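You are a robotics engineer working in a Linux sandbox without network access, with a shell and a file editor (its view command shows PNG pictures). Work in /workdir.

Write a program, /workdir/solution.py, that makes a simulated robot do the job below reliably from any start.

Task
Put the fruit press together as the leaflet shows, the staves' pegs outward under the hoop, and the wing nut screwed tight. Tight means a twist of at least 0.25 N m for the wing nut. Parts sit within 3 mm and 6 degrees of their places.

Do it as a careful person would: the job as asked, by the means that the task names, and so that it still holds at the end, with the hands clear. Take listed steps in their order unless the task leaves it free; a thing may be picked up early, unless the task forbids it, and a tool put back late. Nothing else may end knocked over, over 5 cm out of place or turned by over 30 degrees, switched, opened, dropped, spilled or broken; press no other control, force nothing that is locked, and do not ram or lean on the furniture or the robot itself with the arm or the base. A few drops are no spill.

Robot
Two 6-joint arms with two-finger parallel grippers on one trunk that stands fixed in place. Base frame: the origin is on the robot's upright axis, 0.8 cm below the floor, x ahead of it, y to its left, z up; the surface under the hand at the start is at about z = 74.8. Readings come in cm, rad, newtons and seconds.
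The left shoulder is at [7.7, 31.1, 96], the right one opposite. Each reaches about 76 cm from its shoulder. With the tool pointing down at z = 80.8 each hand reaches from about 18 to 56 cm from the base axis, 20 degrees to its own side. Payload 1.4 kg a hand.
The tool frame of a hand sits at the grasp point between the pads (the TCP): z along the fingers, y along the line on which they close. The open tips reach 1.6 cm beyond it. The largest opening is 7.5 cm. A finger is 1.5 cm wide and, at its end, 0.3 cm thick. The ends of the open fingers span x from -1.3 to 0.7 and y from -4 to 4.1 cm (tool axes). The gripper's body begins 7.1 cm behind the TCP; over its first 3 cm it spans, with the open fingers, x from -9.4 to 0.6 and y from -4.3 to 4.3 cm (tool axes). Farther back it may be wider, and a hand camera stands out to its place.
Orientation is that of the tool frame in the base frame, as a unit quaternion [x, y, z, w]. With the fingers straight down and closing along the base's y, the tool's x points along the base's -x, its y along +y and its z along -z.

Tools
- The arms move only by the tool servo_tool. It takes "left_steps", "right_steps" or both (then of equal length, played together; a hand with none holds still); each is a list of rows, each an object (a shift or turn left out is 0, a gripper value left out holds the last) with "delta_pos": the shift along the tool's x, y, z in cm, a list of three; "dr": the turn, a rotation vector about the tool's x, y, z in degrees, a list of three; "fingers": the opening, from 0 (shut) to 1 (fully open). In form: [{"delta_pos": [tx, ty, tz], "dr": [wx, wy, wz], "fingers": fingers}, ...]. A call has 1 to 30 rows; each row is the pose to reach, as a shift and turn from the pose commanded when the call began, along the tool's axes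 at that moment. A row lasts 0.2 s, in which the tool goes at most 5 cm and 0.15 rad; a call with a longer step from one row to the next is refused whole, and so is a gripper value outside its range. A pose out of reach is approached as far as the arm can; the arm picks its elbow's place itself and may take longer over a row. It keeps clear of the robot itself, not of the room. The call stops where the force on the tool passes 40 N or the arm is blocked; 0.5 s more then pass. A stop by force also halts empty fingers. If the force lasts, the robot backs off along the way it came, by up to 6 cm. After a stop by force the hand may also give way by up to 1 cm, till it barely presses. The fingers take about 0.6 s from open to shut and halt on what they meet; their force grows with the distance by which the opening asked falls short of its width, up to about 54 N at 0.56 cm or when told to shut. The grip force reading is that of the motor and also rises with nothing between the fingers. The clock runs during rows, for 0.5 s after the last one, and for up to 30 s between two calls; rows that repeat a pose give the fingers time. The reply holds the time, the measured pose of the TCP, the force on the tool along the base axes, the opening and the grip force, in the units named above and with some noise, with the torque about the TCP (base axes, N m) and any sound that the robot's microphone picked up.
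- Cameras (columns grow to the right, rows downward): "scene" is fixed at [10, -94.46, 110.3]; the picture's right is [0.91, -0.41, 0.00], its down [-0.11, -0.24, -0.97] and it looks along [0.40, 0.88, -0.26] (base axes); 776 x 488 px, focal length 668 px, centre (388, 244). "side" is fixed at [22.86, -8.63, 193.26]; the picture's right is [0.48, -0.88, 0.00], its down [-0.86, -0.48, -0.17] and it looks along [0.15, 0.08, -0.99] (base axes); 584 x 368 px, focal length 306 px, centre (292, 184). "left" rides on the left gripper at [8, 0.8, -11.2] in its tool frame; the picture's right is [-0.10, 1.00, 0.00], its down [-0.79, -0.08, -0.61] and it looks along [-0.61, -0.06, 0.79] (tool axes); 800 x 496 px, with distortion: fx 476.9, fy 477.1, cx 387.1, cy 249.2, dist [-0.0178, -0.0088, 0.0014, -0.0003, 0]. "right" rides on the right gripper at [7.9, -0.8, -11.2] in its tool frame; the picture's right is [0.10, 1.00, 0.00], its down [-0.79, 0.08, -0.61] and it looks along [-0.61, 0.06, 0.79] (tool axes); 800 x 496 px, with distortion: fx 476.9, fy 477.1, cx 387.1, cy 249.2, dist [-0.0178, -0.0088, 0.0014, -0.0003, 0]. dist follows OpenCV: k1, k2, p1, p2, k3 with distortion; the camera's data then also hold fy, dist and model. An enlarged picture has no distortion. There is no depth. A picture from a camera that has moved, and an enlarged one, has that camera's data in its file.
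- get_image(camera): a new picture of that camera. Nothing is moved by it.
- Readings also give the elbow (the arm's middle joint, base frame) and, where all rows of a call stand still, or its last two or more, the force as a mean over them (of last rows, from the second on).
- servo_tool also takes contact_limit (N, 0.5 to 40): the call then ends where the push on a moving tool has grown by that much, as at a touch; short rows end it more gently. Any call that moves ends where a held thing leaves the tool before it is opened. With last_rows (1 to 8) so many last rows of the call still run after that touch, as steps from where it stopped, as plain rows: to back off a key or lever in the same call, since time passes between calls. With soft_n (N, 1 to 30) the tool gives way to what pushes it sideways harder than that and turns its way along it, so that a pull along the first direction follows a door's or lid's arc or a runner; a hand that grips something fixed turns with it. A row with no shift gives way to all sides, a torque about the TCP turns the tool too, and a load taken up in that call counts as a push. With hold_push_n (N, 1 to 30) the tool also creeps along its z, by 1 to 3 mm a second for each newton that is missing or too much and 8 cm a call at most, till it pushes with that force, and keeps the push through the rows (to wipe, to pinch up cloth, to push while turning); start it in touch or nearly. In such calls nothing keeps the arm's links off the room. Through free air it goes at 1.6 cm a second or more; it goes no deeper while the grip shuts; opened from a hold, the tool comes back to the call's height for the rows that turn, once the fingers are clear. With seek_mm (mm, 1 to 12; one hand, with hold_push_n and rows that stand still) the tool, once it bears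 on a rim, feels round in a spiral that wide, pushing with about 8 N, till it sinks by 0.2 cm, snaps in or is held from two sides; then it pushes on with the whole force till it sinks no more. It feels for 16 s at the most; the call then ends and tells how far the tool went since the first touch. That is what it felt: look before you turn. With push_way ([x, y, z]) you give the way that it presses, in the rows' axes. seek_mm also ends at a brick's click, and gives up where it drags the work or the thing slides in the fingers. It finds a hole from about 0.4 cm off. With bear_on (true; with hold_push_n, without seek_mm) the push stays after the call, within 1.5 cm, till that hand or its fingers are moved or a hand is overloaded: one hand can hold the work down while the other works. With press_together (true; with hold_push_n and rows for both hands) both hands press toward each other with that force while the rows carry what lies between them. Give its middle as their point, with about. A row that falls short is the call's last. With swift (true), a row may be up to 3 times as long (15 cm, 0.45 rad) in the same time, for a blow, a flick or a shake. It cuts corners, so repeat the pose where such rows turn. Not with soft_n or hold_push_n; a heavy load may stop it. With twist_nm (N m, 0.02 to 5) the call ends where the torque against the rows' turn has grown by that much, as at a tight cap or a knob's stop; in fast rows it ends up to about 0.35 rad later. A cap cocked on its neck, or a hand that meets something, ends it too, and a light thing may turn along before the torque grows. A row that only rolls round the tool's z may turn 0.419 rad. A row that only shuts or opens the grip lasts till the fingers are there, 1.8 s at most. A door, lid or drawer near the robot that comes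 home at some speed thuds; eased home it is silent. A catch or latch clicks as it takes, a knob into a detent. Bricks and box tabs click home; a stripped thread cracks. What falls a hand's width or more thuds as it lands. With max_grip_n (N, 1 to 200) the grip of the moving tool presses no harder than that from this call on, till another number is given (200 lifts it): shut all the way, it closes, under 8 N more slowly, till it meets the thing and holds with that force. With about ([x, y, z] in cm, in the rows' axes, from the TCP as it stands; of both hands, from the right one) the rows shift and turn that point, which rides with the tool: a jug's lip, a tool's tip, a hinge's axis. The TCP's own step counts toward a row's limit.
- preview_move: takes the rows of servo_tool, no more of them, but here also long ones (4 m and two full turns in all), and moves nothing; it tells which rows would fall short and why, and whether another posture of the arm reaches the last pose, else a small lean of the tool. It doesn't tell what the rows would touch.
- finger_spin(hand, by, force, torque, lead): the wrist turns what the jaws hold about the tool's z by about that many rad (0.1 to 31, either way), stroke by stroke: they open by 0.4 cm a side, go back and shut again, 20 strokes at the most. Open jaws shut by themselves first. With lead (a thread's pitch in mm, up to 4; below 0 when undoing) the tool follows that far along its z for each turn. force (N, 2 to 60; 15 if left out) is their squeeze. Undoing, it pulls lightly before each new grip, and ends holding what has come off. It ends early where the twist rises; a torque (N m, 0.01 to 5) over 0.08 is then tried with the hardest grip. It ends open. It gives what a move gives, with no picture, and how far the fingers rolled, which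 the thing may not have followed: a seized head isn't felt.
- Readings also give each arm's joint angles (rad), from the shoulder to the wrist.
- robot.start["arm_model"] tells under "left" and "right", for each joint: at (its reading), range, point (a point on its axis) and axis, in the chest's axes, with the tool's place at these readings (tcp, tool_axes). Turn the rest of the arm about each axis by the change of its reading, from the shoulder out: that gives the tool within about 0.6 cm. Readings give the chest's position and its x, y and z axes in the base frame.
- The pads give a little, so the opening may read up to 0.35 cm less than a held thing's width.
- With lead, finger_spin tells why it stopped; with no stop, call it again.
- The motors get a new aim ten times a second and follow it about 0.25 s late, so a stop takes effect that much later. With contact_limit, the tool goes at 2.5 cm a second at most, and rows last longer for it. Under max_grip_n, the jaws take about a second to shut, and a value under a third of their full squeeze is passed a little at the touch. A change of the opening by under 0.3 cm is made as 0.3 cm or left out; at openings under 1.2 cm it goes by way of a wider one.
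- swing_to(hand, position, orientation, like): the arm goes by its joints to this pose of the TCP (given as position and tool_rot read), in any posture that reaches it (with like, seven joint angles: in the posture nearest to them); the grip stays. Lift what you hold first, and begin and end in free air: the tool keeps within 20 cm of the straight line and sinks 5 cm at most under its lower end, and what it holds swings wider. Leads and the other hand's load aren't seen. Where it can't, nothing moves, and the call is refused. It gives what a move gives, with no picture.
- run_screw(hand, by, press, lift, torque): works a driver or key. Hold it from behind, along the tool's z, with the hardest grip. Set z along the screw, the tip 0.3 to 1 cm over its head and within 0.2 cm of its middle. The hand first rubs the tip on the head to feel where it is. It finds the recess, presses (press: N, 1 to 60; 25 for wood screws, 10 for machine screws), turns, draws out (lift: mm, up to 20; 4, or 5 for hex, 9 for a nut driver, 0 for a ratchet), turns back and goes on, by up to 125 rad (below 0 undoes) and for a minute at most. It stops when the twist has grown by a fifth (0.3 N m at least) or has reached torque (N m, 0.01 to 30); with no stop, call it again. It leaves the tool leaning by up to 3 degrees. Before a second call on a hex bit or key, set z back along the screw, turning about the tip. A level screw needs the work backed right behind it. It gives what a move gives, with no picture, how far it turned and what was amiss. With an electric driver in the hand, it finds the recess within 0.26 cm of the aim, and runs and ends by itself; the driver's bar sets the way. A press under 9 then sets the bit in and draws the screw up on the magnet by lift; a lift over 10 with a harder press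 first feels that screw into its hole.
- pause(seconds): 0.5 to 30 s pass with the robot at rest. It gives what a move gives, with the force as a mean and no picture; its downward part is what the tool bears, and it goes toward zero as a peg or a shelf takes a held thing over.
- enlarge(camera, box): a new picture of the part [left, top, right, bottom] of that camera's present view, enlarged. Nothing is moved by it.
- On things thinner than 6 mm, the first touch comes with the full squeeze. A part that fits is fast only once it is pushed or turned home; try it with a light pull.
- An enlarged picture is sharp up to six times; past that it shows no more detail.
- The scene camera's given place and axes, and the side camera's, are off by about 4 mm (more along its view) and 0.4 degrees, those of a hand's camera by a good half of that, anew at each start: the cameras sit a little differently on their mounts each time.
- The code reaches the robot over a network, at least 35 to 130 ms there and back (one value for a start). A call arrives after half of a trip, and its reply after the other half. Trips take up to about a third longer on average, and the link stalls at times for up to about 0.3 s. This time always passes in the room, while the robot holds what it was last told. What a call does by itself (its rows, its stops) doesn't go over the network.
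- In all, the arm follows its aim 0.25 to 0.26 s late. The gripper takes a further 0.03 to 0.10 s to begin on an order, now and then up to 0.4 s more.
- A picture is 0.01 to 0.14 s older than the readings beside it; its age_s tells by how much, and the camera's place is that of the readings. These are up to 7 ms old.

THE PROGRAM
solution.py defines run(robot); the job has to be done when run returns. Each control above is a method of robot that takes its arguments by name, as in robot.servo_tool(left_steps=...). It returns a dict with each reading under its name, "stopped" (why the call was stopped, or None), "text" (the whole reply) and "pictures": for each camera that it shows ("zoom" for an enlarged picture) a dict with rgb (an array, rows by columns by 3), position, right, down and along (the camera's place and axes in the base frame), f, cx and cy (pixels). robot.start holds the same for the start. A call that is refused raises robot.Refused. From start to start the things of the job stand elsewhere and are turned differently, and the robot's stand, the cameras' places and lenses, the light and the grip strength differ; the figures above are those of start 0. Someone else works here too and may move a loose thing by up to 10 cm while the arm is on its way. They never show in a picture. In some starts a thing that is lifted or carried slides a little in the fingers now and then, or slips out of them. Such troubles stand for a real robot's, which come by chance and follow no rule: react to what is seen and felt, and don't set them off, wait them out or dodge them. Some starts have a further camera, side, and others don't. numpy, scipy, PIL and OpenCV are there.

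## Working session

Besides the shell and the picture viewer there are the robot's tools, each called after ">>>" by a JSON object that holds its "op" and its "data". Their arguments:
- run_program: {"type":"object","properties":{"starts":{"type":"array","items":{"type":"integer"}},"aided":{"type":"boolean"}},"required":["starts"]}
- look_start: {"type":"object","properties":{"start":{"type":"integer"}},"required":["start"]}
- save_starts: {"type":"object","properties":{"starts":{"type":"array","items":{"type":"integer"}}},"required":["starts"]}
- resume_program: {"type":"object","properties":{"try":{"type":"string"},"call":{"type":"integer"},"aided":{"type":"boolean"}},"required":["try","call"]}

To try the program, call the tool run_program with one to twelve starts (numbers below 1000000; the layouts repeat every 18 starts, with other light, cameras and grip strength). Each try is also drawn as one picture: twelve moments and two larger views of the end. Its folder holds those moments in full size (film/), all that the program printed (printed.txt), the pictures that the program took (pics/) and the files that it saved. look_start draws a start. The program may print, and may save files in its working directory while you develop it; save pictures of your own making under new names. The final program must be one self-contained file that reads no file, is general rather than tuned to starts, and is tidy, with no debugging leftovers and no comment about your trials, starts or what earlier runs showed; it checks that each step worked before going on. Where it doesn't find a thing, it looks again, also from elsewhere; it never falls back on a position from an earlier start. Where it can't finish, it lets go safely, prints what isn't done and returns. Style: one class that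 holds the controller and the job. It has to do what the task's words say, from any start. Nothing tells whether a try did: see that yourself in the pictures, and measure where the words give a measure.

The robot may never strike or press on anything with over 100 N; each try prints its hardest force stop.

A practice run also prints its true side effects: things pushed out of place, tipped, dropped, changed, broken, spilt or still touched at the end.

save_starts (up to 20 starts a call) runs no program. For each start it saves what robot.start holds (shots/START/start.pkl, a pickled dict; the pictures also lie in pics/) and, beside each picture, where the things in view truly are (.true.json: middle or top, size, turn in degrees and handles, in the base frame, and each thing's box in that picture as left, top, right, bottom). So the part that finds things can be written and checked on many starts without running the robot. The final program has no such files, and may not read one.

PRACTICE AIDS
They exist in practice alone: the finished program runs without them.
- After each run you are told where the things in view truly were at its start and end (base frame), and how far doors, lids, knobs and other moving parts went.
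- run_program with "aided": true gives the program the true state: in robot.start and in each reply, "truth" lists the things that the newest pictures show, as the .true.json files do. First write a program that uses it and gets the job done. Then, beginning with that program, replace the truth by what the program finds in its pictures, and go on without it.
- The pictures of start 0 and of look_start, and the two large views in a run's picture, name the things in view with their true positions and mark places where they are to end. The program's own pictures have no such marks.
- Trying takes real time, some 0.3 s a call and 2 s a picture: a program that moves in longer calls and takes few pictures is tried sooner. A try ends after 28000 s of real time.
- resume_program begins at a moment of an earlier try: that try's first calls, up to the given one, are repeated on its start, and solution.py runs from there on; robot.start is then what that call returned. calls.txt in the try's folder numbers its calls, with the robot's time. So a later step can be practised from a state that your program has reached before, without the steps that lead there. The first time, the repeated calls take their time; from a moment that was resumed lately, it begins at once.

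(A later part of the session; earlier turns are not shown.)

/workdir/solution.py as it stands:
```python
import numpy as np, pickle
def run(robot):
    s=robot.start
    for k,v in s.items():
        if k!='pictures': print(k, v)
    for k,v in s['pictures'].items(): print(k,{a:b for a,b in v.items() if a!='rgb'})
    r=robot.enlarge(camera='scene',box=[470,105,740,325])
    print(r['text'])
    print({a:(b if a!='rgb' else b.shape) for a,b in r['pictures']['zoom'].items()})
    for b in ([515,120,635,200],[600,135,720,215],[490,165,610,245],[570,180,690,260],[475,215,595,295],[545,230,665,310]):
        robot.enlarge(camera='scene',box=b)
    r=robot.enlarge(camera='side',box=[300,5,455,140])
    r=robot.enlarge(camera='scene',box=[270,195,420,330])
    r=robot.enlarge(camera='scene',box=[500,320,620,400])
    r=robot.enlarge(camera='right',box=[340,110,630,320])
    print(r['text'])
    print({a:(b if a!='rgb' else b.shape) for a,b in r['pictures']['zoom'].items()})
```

View /workdir/tmp/a.jpg

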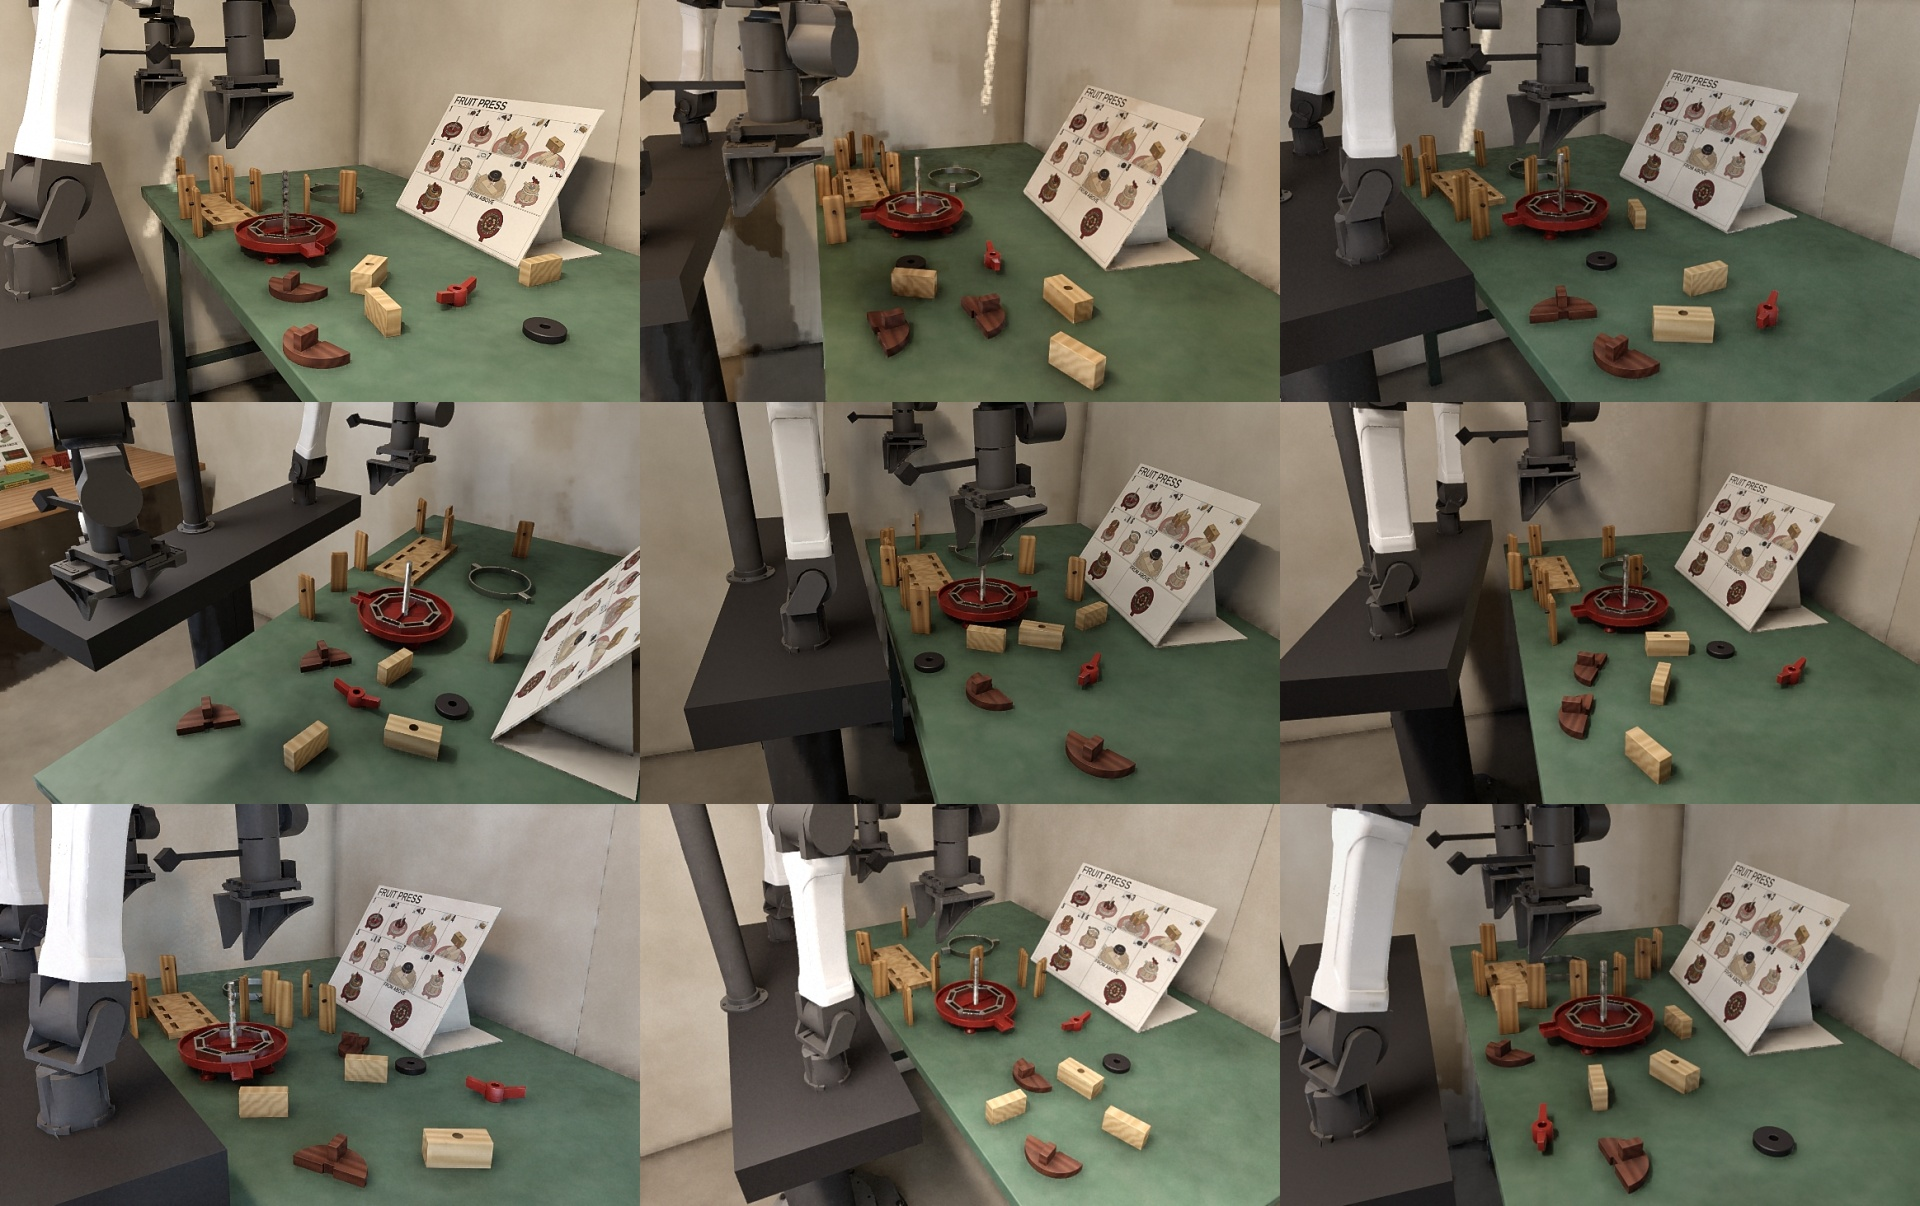

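View /workdir/tmp/b.jpg

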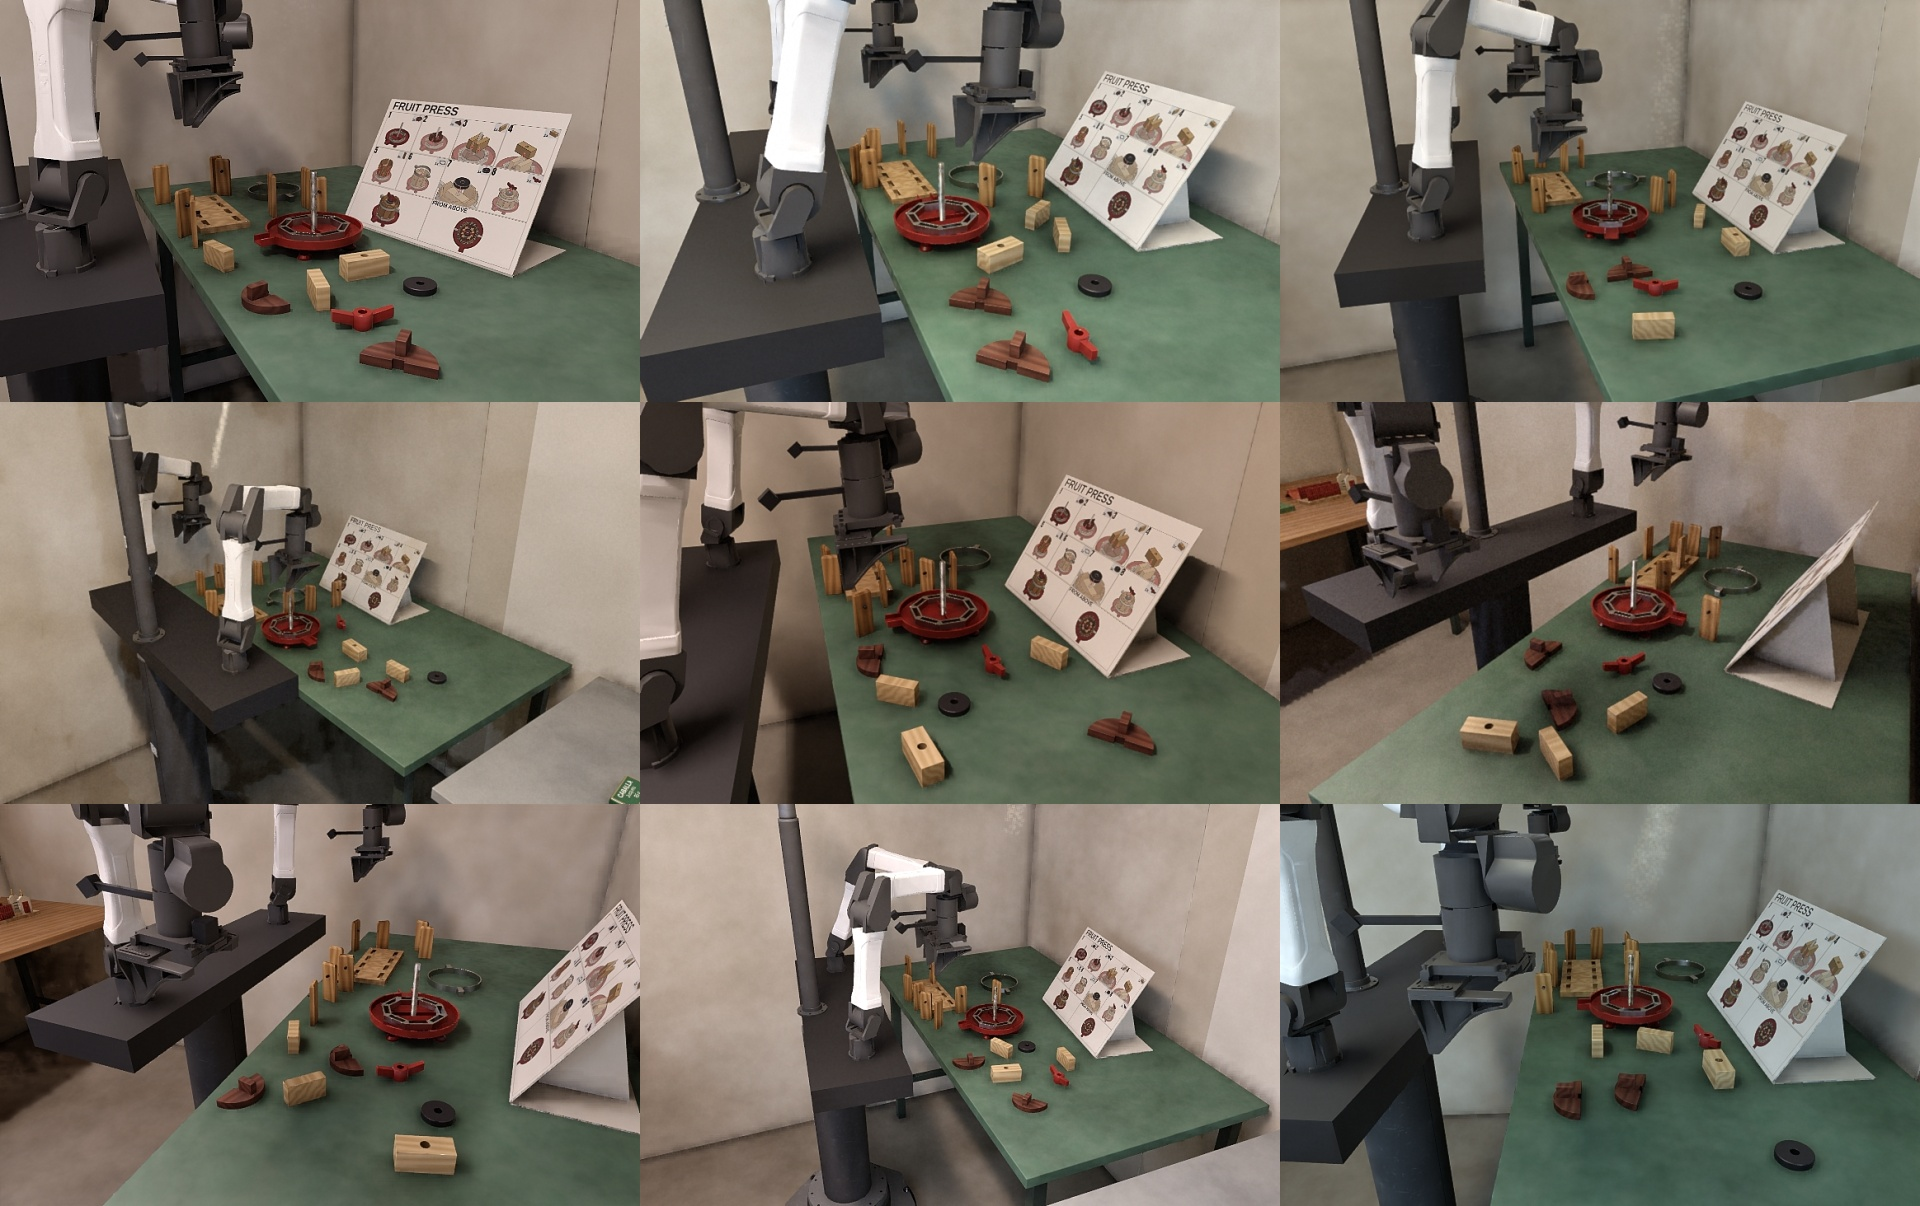

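View /workdir/tmp/c.jpg

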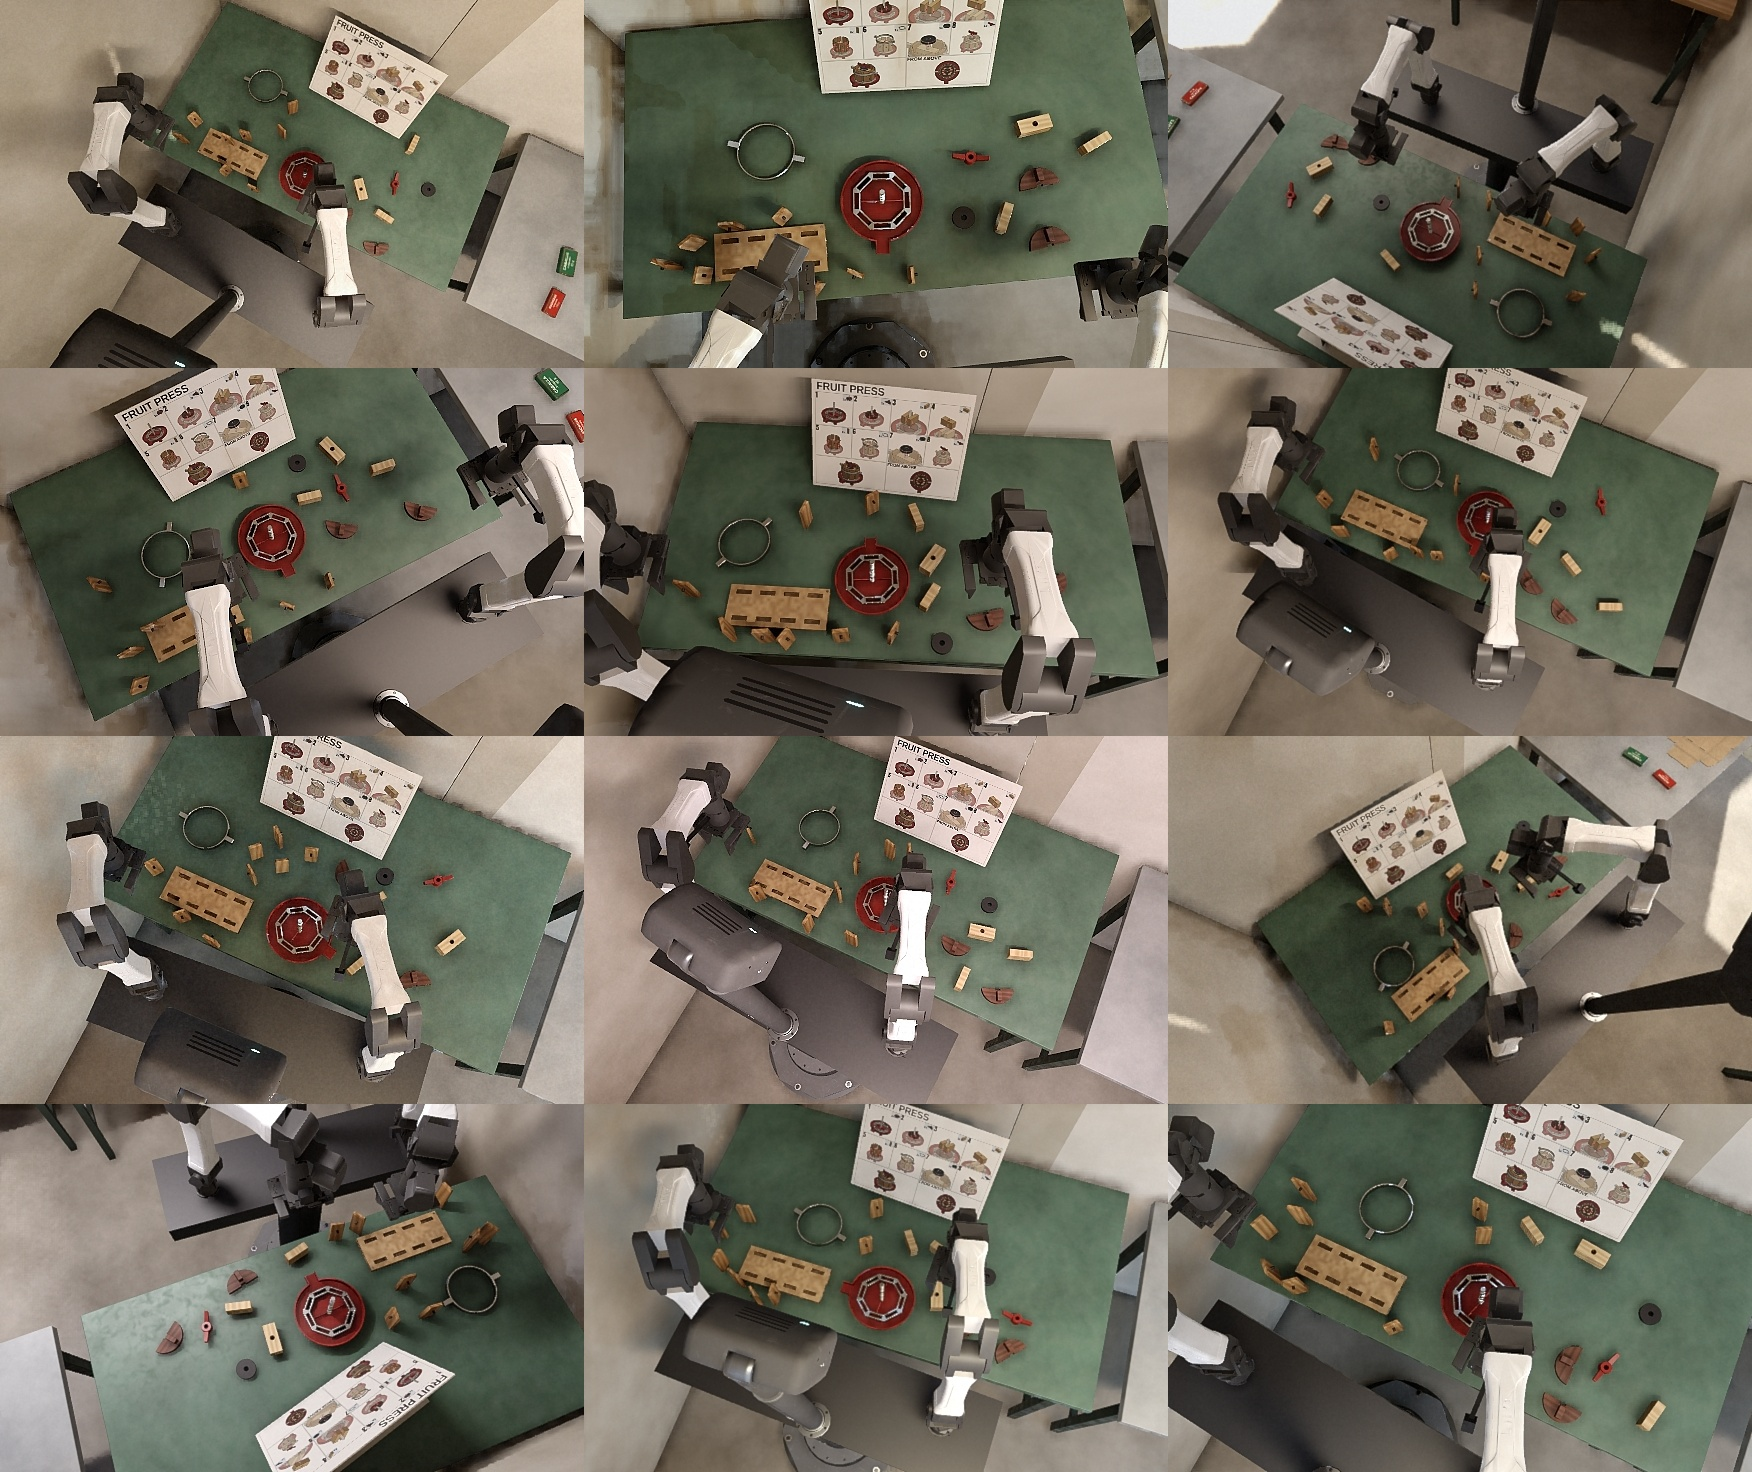

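View /workdir/runs/002_start0/film.png

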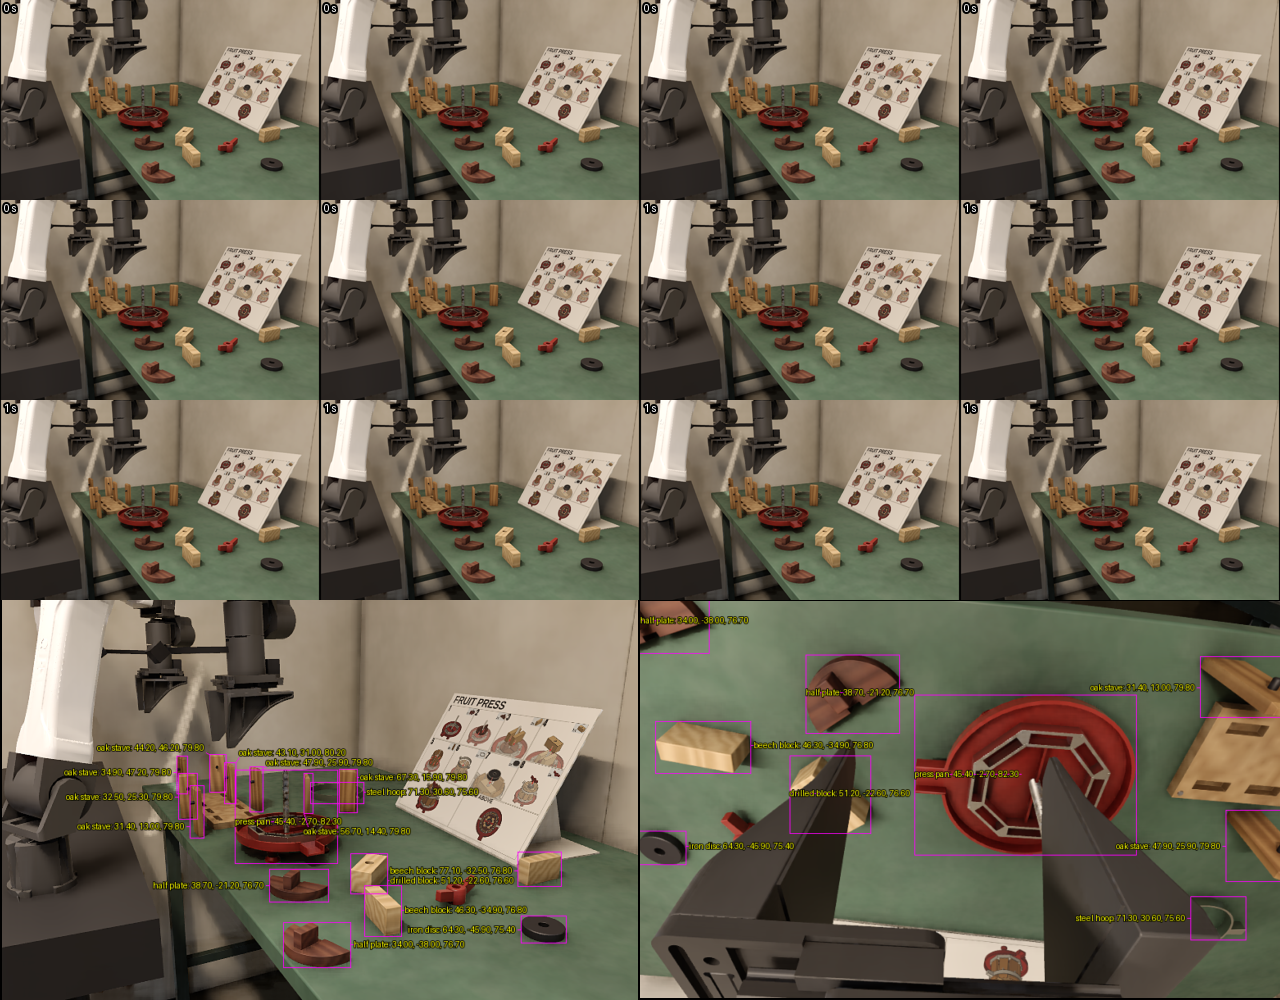

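```bash
cd /workdir; cat > tools/truth.py <<'E'
import json,glob
def truth(i):
    T={}
    for f in glob.glob(f'/workdir/shots/{i}/pics/*.true.json'):
        for t in json.load(open(f))['things']:
            T[(t['name'],tuple(t['centre']))]=t
    return sorted(T.values(),key=lambda t:t['name'])
E
python3 - <<'E'
import sys; sys.path.insert(0,'tools')
from truth import truth
import numpy as np
for i in range(18):
    T=truth(i)
    print(i,len(T),' | '.join(f"{t['name'].split()[-1][:2] if 'block' not in t['name'] else t['name'][:2]} {t['centre'][0]:.0f},{t['centre'][1]:.0f},{t['yaw']:.0f}"+('R' if t['name']=='oak stave' and t['foot_top_z'][0]>[u for u in T if u['name']=='press pan'][0]['foot_top_z'][0]+.2 else '') for t in T), [u for u in T if u['name']=='press pan'][0]['foot_top_z'])
print(set((t['name'],tuple(t['size'])) for i in range(18) for t in truth(i)))
E
```

```text
0 16 be 77,-32,91 | be 46,-35,174 | dr 51,-23,41 | pl 39,-21,130 | pl 34,-38,112 | di 64,-46,90 | st 48,26,-79 | st 32,25,-13 | st 67,16,139 | st 57,14,73 | st 31,13,-87 | st 43,31,-87R | st 35,47,-78 | st 44,46,-19 | pa 45,-3,3 | ho 71,31,-83 [74.8, 89.8]
1 16 be 63,-61,25 | be 48,-36,-115 | dr 69,-47,-82 | pl 42,-46,-81 | pl 56,-46,-83 | di 49,-27,97 | st 44,42,-118 | st 36,9,140 | st 51,27,-92 | st 37,-13,0 | st 52,15,-47 | st 41,33,-14 | st 49,36,125 | st 38,-0,-115 | pa 53,-8,-95 | ho 70,18,71 [74.0, 89.0]
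2 16 be 53,-47,84 | be 60,-18,-23 | dr 41,-55,-34 | pl 30,-41,-22 | pl 30,-55,106 | di 43,-30,128 | st 48,7,-147 | st 26,31,-123 | st 34,38,146 | st 30,-9,25 | st 28,20,51 | st 47,37,-79 | st 30,2,-152 | st 58,9,26 | pa 45,-11,-92 | ho 58,24,-86 [74.5, 89.5]
3 16 be 52,-34,170 | be 55,-11,166 | dr 64,-24,15 | pl 42,-14,51 | pl 35,-37,48 | di 66,-13,-132 | st 60,52,10 | st 30,54,-41 | st 30,-4,-10 | st 30,11,-139 | st 42,44,-92R | st 39,53,94 | st 68,5,-100 | st 28,24,161 | pa 48,5,-92 | ho 60,34,-32 [74.1, 89.1]
4 16 be 60,-16,-69 | be 37,-20,-121 | dr 47,-21,148 | pl 32,-35,106 | pl 41,-52,121 | di 25,-23,-179 | st 35,42,-97 | st 25,30,-154 | st 23,15,-34 | st 26,-11,-28 | st 58,14,161 | st 62,-4,-56 | st 25,2,-80 | st 24,20,-83 | pa 42,-5,95 | ho 51,31,140 [74.5, 89.5]
5 16 be 49,-38,-25 | be 43,-54,27 | dr 54,-24,-6 | pl 38,-29,64 | pl 34,-42,73 | di 64,-26,-103 | st 29,40,-7 | st 30,0,-64 | st 28,6,-90 | st 23,31,121 | st 52,35,21 | st 24,13,151 | st 54,6,21 | st 31,-17,-81 | pa 47,-8,-82 | ho 54,20,-95 [74.3, 89.3]
6 16 be 32,-19,59 | be 51,-18,-130 | dr 47,-42,-33 | pl 56,-7,39 | pl 34,-36,-61 | di 60,-19,169 | st 24,22,81 | st 38,46,-40 | st 58,4,-78 | st 27,32,-51 | st 54,20,132 | st 52,11,118 | st 60,15,46 | st 46,19,-130 | pa 35,-2,-17 | ho 57,38,-99 [73.1, 88.1]
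7 16 be 34,-38,-88 | be 49,-51,23 | dr 50,-37,105 | pl 42,-32,93 | pl 34,-50,116 | di 61,-36,-138 | st 26,31,-37 | st 40,9,50 | st 28,-3,89 | st 51,8,17 | st 26,12,-179 | st 62,-5,29 | st 44,46,58 | st 61,2,77 | pa 44,-7,9 | ho 59,28,-3 [73.0, 88.0]
8 16 be 40,-19,168 | be 62,-2,2 | dr 53,-18,-71 | pl 28,-2,131 | pl 38,-35,-87 | di 58,-38,8 | st 57,17,-84 | st 66,25,-40 | st 29,29,109 | st 31,8,173 | st 47,16,-40 | st 72,31,-96 | st 34,51,154 | st 39,18,163 | pa 46,1,-87 | ho 49,37,110 [74.5, 89.5]
9 16 be 40,-31,170 | be 29,-11,-161 | dr 51,-24,180 | pl 31,-28,107 | pl 43,-50,-45 | di 57,-33,15 | st 28,2,81 | st 56,8,-1 | st 58,19,90 | st 48,15,88 | st 40,43,-146 | st 25,37,-161 | st 27,8,37 | st 41,38,-36 | pa 48,-8,-82 | ho 54,34,101 [74.7, 89.7]
10 16 be 55,-15,-20 | be 54,-6,-53 | dr 41,-18,19 | pl 34,-29,-33 | pl 34,-42,-40 | di 53,-31,-91 | st 28,45,176 | st 45,44,104 | st 47,6,-52 | st 24,25,8 | st 38,50,98 | st 60,7,-53 | st 25,38,72 | st 21,30,-128 | pa 34,-3,-177 | ho 51,23,-102 [73.5, 88.5]
11 16 be 70,-9,153 | be 44,-55,-100 | dr 73,-26,89 | pl 45,-32,3 | pl 34,-36,91 | di 66,-45,-149 | st 28,40,54 | st 67,5,-93 | st 31,7,-38 | st 50,46,-85 | st 44,43,109 | st 28,33,-44 | st 37,49,166 | st 62,1,122 | pa 47,-9,-11 | ho 57,26,-179 [73.7, 88.7]
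12 16 be 49,-47,2 | be 35,-40,70 | dr 47,-30,86 | pl 32,-31,56 | pl 41,-50,-85 | di 57,-55,67 | st 26,22,148 | st 40,42,-52 | st 55,36,131 | st 48,5,162 | st 26,7,69 | st 32,40,104 | st 56,4,129 | st 66,0,-5 | pa 39,-9,-2 | ho 55,17,5 [74.2, 89.2]
13 16 be 67,-9,-147 | be 38,-14,58 | dr 39,-29,-79 | pl 34,-1,77 | pl 70,-31,-42 | di 46,-18,5 | st 29,32,177 | st 46,31,-55 | st 39,23,-85 | st 34,10,28 | st 56,25,-92 | st 50,23,-53 | st 45,48,75 | st 27,37,-70 | pa 50,9,-87 | ho 64,43,52 [75.0, 90.0]
14 16 be 59,-24,-12 | be 56,-38,-113 | dr 45,-41,29 | pl 34,-19,95 | pl 49,-29,-31 | di 60,-12,-99 | st 34,49,178 | st 40,19,51 | st 39,51,63 | st 25,19,-25 | st 23,39,-89 | st 36,36,-83R | st 58,7,-8 | st 27,49,-166 | pa 42,5,100 | ho 50,37,95 [73.2, 88.2]
15 16 be 34,-18,23 | be 43,-33,138 | dr 65,-41,-162 | pl 46,-21,131 | pl 34,-37,-103 | di 65,-30,-17 | st 27,43,80 | st 30,17,173 | st 33,4,-18 | st 34,-8,-79 | st 46,50,164 | st 35,46,-143 | st 49,45,-168 | st 35,11,8 | pa 54,-0,-159 | ho 60,28,-72 [74.9, 89.9]
16 16 be 48,-22,-152 | be 64,-33,-178 | dr 44,-35,-9 | pl 37,-26,174 | pl 45,-49,133 | di 57,-22,13 | st 33,40,-80 | st 32,14,15 | st 30,22,115 | st 34,-0,-137 | st 41,32,-85R | st 58,9,106 | st 45,7,0 | st 32,6,-35 | pa 51,-6,-85 | ho 66,26,90 [73.8, 88.8]
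17 16 be 44,-0,-175 | be 56,1,-107 | dr 67,-9,99 | pl 51,-16,81 | pl 41,-19,95 | di 74,-31,-167 | st 31,56,-123 | st 39,59,-147 | st 29,35,137 | st 27,42,-39 | st 50,36,158 | st 48,53,-77 | st 50,46,-45 | st 30,16,3 | pa 49,16,-85 | ho 64,47,113 [73.2, 88.2]
{('oak stave', (3.8, 1.9, 10.0)), ('half plate', (9.8, 4.6, 3.6)), ('beech block', (2.2, 7.0, 4.0)), ('press pan', (19.2, 21.8, 15.0)), ('iron disc', (5.4, 5.4, 1.2)), ('drilled block', (8.0, 3.4, 3.6)), ('steel hoop', (19.2, 14.0, 1.6))}
```

>>> {"op": "save_starts", "data": {"starts": [18,19,20,36,37,54,100,1000,1001,5002,12345,99999,500000,777777]}}

```text
shots/18: start.pkl, pics/000_scene.true.json, pics/000_right.true.json, pics/000_left.true.json, pics/000_side.true.json
shots/19: start.pkl, pics/000_scene.true.json, pics/000_right.true.json, pics/000_left.true.json, pics/000_side.true.json
shots/20: start.pkl, pics/000_scene.true.json, pics/000_right.true.json, pics/000_left.true.json, pics/000_side.true.json
shots/36: start.pkl, pics/000_scene.true.json, pics/000_right.true.json, pics/000_left.true.json, pics/000_side.true.json
shots/37: start.pkl, pics/000_scene.true.json, pics/000_right.true.json, pics/000_left.true.json, pics/000_side.true.json
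shots/54: start.pkl, pics/000_scene.true.json, pics/000_right.true.json, pics/000_left.true.json, pics/000_side.true.json
shots/100: start.pkl, pics/000_scene.true.json, pics/000_right.true.json, pics/000_left.true.json, pics/000_side.true.json
shots/1000: start.pkl, pics/000_scene.true.json, pics/000_right.true.json, pics/000_left.true.json, pics/000_side.true.json
shots/1001: start.pkl, pics/000_scene.true.json, pics/000_right.true.json, pics/000_left.true.json, pics/000_side.true.json
shots/5002: start.pkl, pics/000_scene.true.json, pics/000_right.true.json, pics/000_left.true.json, pics/000_side.true.json
shots/12345: start.pkl, pics/000_scene.true.json, pics/000_right.true.json, pics/000_left.true.json, pics/000_side.true.json
shots/99999: start.pkl, pics/000_scene.true.json, pics/000_right.true.json, pics/000_left.true.json, pics/000_side.true.json
shots/500000: start.pkl, pics/000_scene.true.json, pics/000_right.true.json, pics/000_left.true.json, pics/000_side.true.json
shots/777777: start.pkl, pics/000_scene.true.json, pics/000_right.true.json, pics/000_left.true.json, pics/000_side.true.json
```

```bash
cd /workdir; python3 - <<'E'
import sys; sys.path.insert(0,'tools')
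from truth import truth
import numpy as np,pickle
np.set_printoptions(precision=2,suppress=True)
for i in [0,18,36,54,1,19,37,10,100,1000,14,500000]:
    T=truth(i)
    s=pickle.load(open(f'shots/{i}/start.pkl','rb'))
    p=[u for u in T if u['name']=='press pan'][0]
    h=[u for u in T if u['name']=='steel hoop'][0]
    print(i,i%18,p['centre'],p['yaw'],h['centre'],s['left_position'],[(k,v['position'],v['f']) for k,v in s['pictures'].items() if k in('scene','side')])
s=pickle.load(open(f'shots/0/start.pkl','rb'))
for i in (0,1,5):
  s=pickle.load(open(f'shots/{i}/start.pkl','rb'))
  for h in ('left','right'):
    m=s['arm_model'][h]; print(h,m['at'],m['point'],m['tcp'])
E
```

```text
0 0 [45.4, -2.7, 82.3] 3.0 [71.3, 30.6, 75.6] [26.93, 45.98, 98.3] [('scene', array([ 10.  , -94.46, 110.3 ]), 667.9), ('side', array([ 22.86,  -8.63, 193.26]), 306.5)]
18 0 [45.4, -2.7, 81.2] 3.0 [71.3, 30.6, 74.5] [26.96, 46.05, 101.4] [('scene', array([ -0.21, -85.54, 125.64]), 670.4), ('side', array([ 18.44, -18.16, 189.71]), 300.1)]
36 0 [45.4, -2.7, 82.3] 3.0 [71.3, 30.6, 75.6] [26.58, 45.5, 98.32] [('scene', array([ 27.83, -99.05, 110.47]), 611.5), ('side', array([ 19.36, -19.43, 190.82]), 299.4)]
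54 0 [45.4, -2.7, 82.3] 3.0 [71.3, 30.6, 75.6] [26.8, 45.67, 100.57] [('scene', array([ 14.53, -95.31, 113.82]), 660.1), ('side', array([ 15.44, -21.7 , 226.  ]), 416.7)]
1 1 [52.9, -8.0, 81.5] -95.0 [69.6, 18.5, 74.8] [31.18, 12.11, 97.9] [('scene', array([  34.3 , -107.57,  117.32]), 616.6), ('side', array([ 34.78,  -5.43, 193.43]), 505.5)]
19 1 [52.9, -8.0, 81.0] -95.0 [69.6, 18.5, 74.3] [31.01, 12.03, 97.29] [('scene', array([  18.16, -101.71,  120.53]), 637.4), ('side', array([ 31.39, -15.32, 192.15]), 483.2)]
37 1 [52.9, -8.0, 81.1] -95.0 [69.6, 18.5, 74.4] [26.86, 45.47, 102.03] [('scene', array([   1.47, -138.4 ,  120.58]), 670.4), ('side', array([ 65.48,   6.32, 198.27]), 426.8)]
10 10 [34.2, -2.6, 81.0] -177.0 [50.9, 22.8, 74.3] [27.85, 43.17, 97.03] [('scene', array([ 10.98, -88.67, 118.87]), 589.0), ('side', array([-10.13, -18.95, 215.44]), 505.5)]
100 10 [34.2, -2.6, 80.7] -177.0 [50.9, 22.8, 74.0] [28.17, 43.07, 96.8] [('scene', array([ -25.75, -110.14,  126.16]), 670.4), ('side', array([ 71.15, -13.4 , 183.37]), 434.6)]
1000 10 [34.2, -2.6, 81.7] -177.0 [50.9, 22.8, 75.0] [28.21, 43.37, 97.66] [('scene', array([  4.42, -83.89, 127.26]), 578.8), ('side', array([ 11.05, -13.48, 186.86]), 349.0)]
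14 14 [42.1, 5.0, 80.7] 100.0 [50.2, 37.2, 74.0] [27.95, 28.2, 99.82] [('scene', array([ 92.41, -74.34, 126.21]), 569.0), ('side', array([ -2.63,  32.32, 216.12]), 505.5)]
500000 14 [42.1, 5.0, 81.8] 100.0 [50.2, 37.2, 75.1] [34.89, 24.46, 98.11] [('scene', array([  70.49, -124.87,  117.23]), 670.4), ('side', array([ 15.74,  20.6 , 187.99]), 370.2)]
left [-0.56095, 0.1117, 0.0, 1.69663, 1.34059, 1.57795, -0.54664] [[6.0, 30.0, -4.09], [7.69, 31.06, 0.0], [7.69, 31.06, 0.0], [10.19, 32.63, 26.24], [31.55, 46.05, 26.3], [34.84, 48.12, 18.87], [31.46, 46.03, 15.37]] [26.93, 45.99, 2.31]
right [0.55152, 0.281, 0.0, 1.4762, 1.36939, 1.57289, 0.53564] [[6.0, -30.0, -4.09], [7.7, -28.95, 0.0], [7.7, -28.95, 0.0], [13.94, -25.11, 25.36], [35.39, -11.92, 26.72], [38.85, -9.79, 19.38], [35.54, -11.84, 15.79]] [31.32, -11.83, 2.63]
left [0.53896, 0.26599, 0.0, 1.52577, 1.33151, 1.55736, 0.52814] [[6.0, 30.0, -4.09], [7.72, 28.97, 0.0], [7.72, 28.97, 0.0], [13.67, 25.41, 25.47], [35.32, 12.47, 25.96], [38.82, 10.37, 18.63], [35.47, 12.33, 15.03]] [31.18, 12.1, 1.89]
right [-0.60493, 0.09879, 0.0, 1.74795, 1.31772, 1.58842, -0.5873] [[6.0, -30.0, -4.09], [7.65, -31.14, 0.0], [7.65, -31.14, 0.0], [9.79, -32.62, 26.27], [30.52, -46.95, 25.37], [33.63, -49.1, 17.88], [30.28, -46.86, 14.44]] [25.51, -46.81, 1.48]
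left [-0.45204, 0.10978, 0.0, 1.72351, 1.31737, 1.59052, -0.43808] [[6.0, 30.0, -4.09], [7.8, 30.87, 0.0], [7.8, 30.87, 0.0], [10.4, 32.14, 26.24], [33.09, 43.15, 25.68], [36.58, 44.85, 18.24], [32.97, 43.17, 14.75]] [28.35, 43.29, 1.72]
right [0.40998, 0.0569, 0.0, 1.58581, 1.48632, 1.55247, 0.39602] [[6.0, -30.0, -4.09], [7.83, -29.2, 0.0], [7.83, -29.2, 0.0], [9.21, -28.6, 26.36], [32.02, -18.69, 30.58], [35.73, -17.08, 23.23], [32.12, -18.58, 19.65]] [27.78, -18.36, 6.54]
```

```bash
cd /workdir; mkdir -p src exp; cat > exp/base.py <<'E'
import numpy as np, pickle, time, os, sys, cv2
from scipy.spatial.transform import Rotation as Rot
np.set_printoptions(precision=3,suppress=True,linewidth=200)
def rot(v): return cv2.Rodrigues(np.asarray(v,float))[0]
def rotvec(R): return Rot.from_matrix(R).as_rotvec()
def pose(R=None,p=(0,0,0)):
    T=np.eye(4); T[:3,3]=p
    if R is not None: T[:3,:3]=R
    return T
def inv(T): return pose(T[:3,:3].T,-T[:3,:3].T@T[:3,3])
DOWN=np.diag([-1.,1,-1])
J=[0,1,3,4,5,6]
class Arm:
    def __init__(s,start,h):
        m=start['arm_model'][h]; s.h=h
        s.q0=np.array(m['at'])[J]; s.lim=np.array(m['range'])[J]
        c=np.array([0,0,96.])
        s.P=np.array(m['point'])[J]+c; s.A=np.array(m['axis'])[J]; s.A/=np.linalg.norm(s.A,axis=1)[:,None]
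        u,_,vt=np.linalg.svd(np.array(m['tool_axes']).T)
        s.T0=pose(u@vt,np.array(m['tcp'])+c)
    def fk(s,q,jac=False):
        T=np.eye(4); A=[];P=[]
        for i in range(6):
            A.append(T[:3,:3]@s.A[i]); P.append(T[:3,:3]@s.P[i]+T[:3,3])
            R=rot(s.A[i]*(q[i]-s.q0[i])); T=T@pose(R,s.P[i]-R@s.P[i])
        T=T@s.T0
        if jac:
            A=np.array(A);P=np.array(P)
            return T,np.vstack([np.cross(A,T[:3,3]-P).T,A.T]),A,P
        return T
    def ik(s,T,q):
        q=q.copy(); W=np.array([1,1,1,20,20,20.])
        for k in range(60):
            F,Jm,_,_=s.fk(q,True)
            e=np.r_[T[:3,3]-F[:3,3],rotvec(T[:3,:3]@F[:3,:3].T)]*W
            if np.linalg.norm(e)<1e-4: return q
            Jm=Jm*W[:,None]
            d=np.linalg.solve(Jm.T@Jm+np.eye(6)*.05,Jm.T@e)
            d*=min(1,.3/np.abs(d).max())
            q=np.clip(q+d,s.lim[:,0]+.02,s.lim[:,1]-.02)
        return None
def rd(r,h): return pose(Rot.from_quat(r[h+'_tool_rot']).as_matrix(),r[h+'_position'])
def rq(r,h): return np.array(r[h+'_joint angles'])[J]
def row(T0,T,f=None):
    D=inv(T0)@T
    d={'delta_pos':D[:3,3].tolist(),'dr':np.degrees(rotvec(D[:3,:3])).tolist()}
    if f is not None: d['fingers']=f
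    return d
class Ex:
    def __init__(s,robot):
        s.robot=robot; s.r=robot.start
        s.arm={h:Arm(robot.start,h) for h in('left','right')}
        s.qc={h:s.arm[h].q0.copy() for h in s.arm}
        s.log=[]
    def goq(s,h,q,f=None,hold=0,step=1.0,**kw):
        a=s.arm[h]; q0=s.qc[h]; T0=a.fk(q0)
        for n in range(1,200):
            Ts=[a.fk(q0+(q-q0)*k/n) for k in range(n+1)]
            if all(np.linalg.norm(A[:3,3]-B[:3,3])<4.5*step and np.linalg.norm(rotvec(A[:3,:3].T@B[:3,:3]))<.13*step for A,B in zip(Ts,Ts[1:])): break
        Ts=Ts[1:]+[Ts[-1]]*hold
        while Ts:
            c,Ts=Ts[:20],Ts[20:]
            s.r=s.robot.servo_tool(**{h+'_steps':[row(T0,T,f) for T in c]},**kw); T0=c[-1]
            if s.r['stopped']: print('STOP',s.r['stopped'])
        s.qc[h]=q.copy()
        return s.r
    def go(s,h,T,**kw):
        q=s.arm[h].ik(T,s.qc[h])
        if q is None: print('no ik',T[:3,3]); return None
        return s.goq(h,q,**kw)
E
cat > exp/e1.py <<'E'
def run(robot):
    print(os.getcwd(),os.listdir('.'),os.cpu_count(),os.path.exists('/workdir/exp'),time.time())
    e=Ex(robot); h='right'; a=e.arm[h]
    def show(tag):
        r=e.r; q=rq(r,h); F=a.fk(q); M=rd(r,h); C=a.fk(e.qc[h])
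        print(tag,'t',r['t'],'dq',(q-e.qc[h])*1000,'dp',M[:3,3]-C[:3,3],'fkerr',M[:3,3]-F[:3,3],'F',r[h+'_contact_force'],r[h+'_moment'])
    t=time.time()
    e.goq(h,e.qc[h]); show('still'); print(e.r['text']); print(e.r.keys(), e.r['pictures'].keys(),time.time()-t)
    for p in ([35,-20,97],[45,-20,97],[45,-30,97],[35,-30,97],[35,-30,90],[45,-30,90],[45,-30,97],[40,-10,97]):
        t=time.time()
        e.go(h,pose(DOWN,p)); show(str(p)); print('   real',time.time()-t)
        e.r=robot.pause(seconds=1); show('   pause')
    for j in range(6):
        for sg in (1,-1,1):
            for k in range(7):
                q=e.qc[h].copy(); q[j]+=sg*(.006 if j<3 else .012)
                e.goq(h,q); show(f'j{j} {sg}')
    print(time.time())
E
cat exp/base.py exp/e1.py > solution.py
```

```text
(no output)
```

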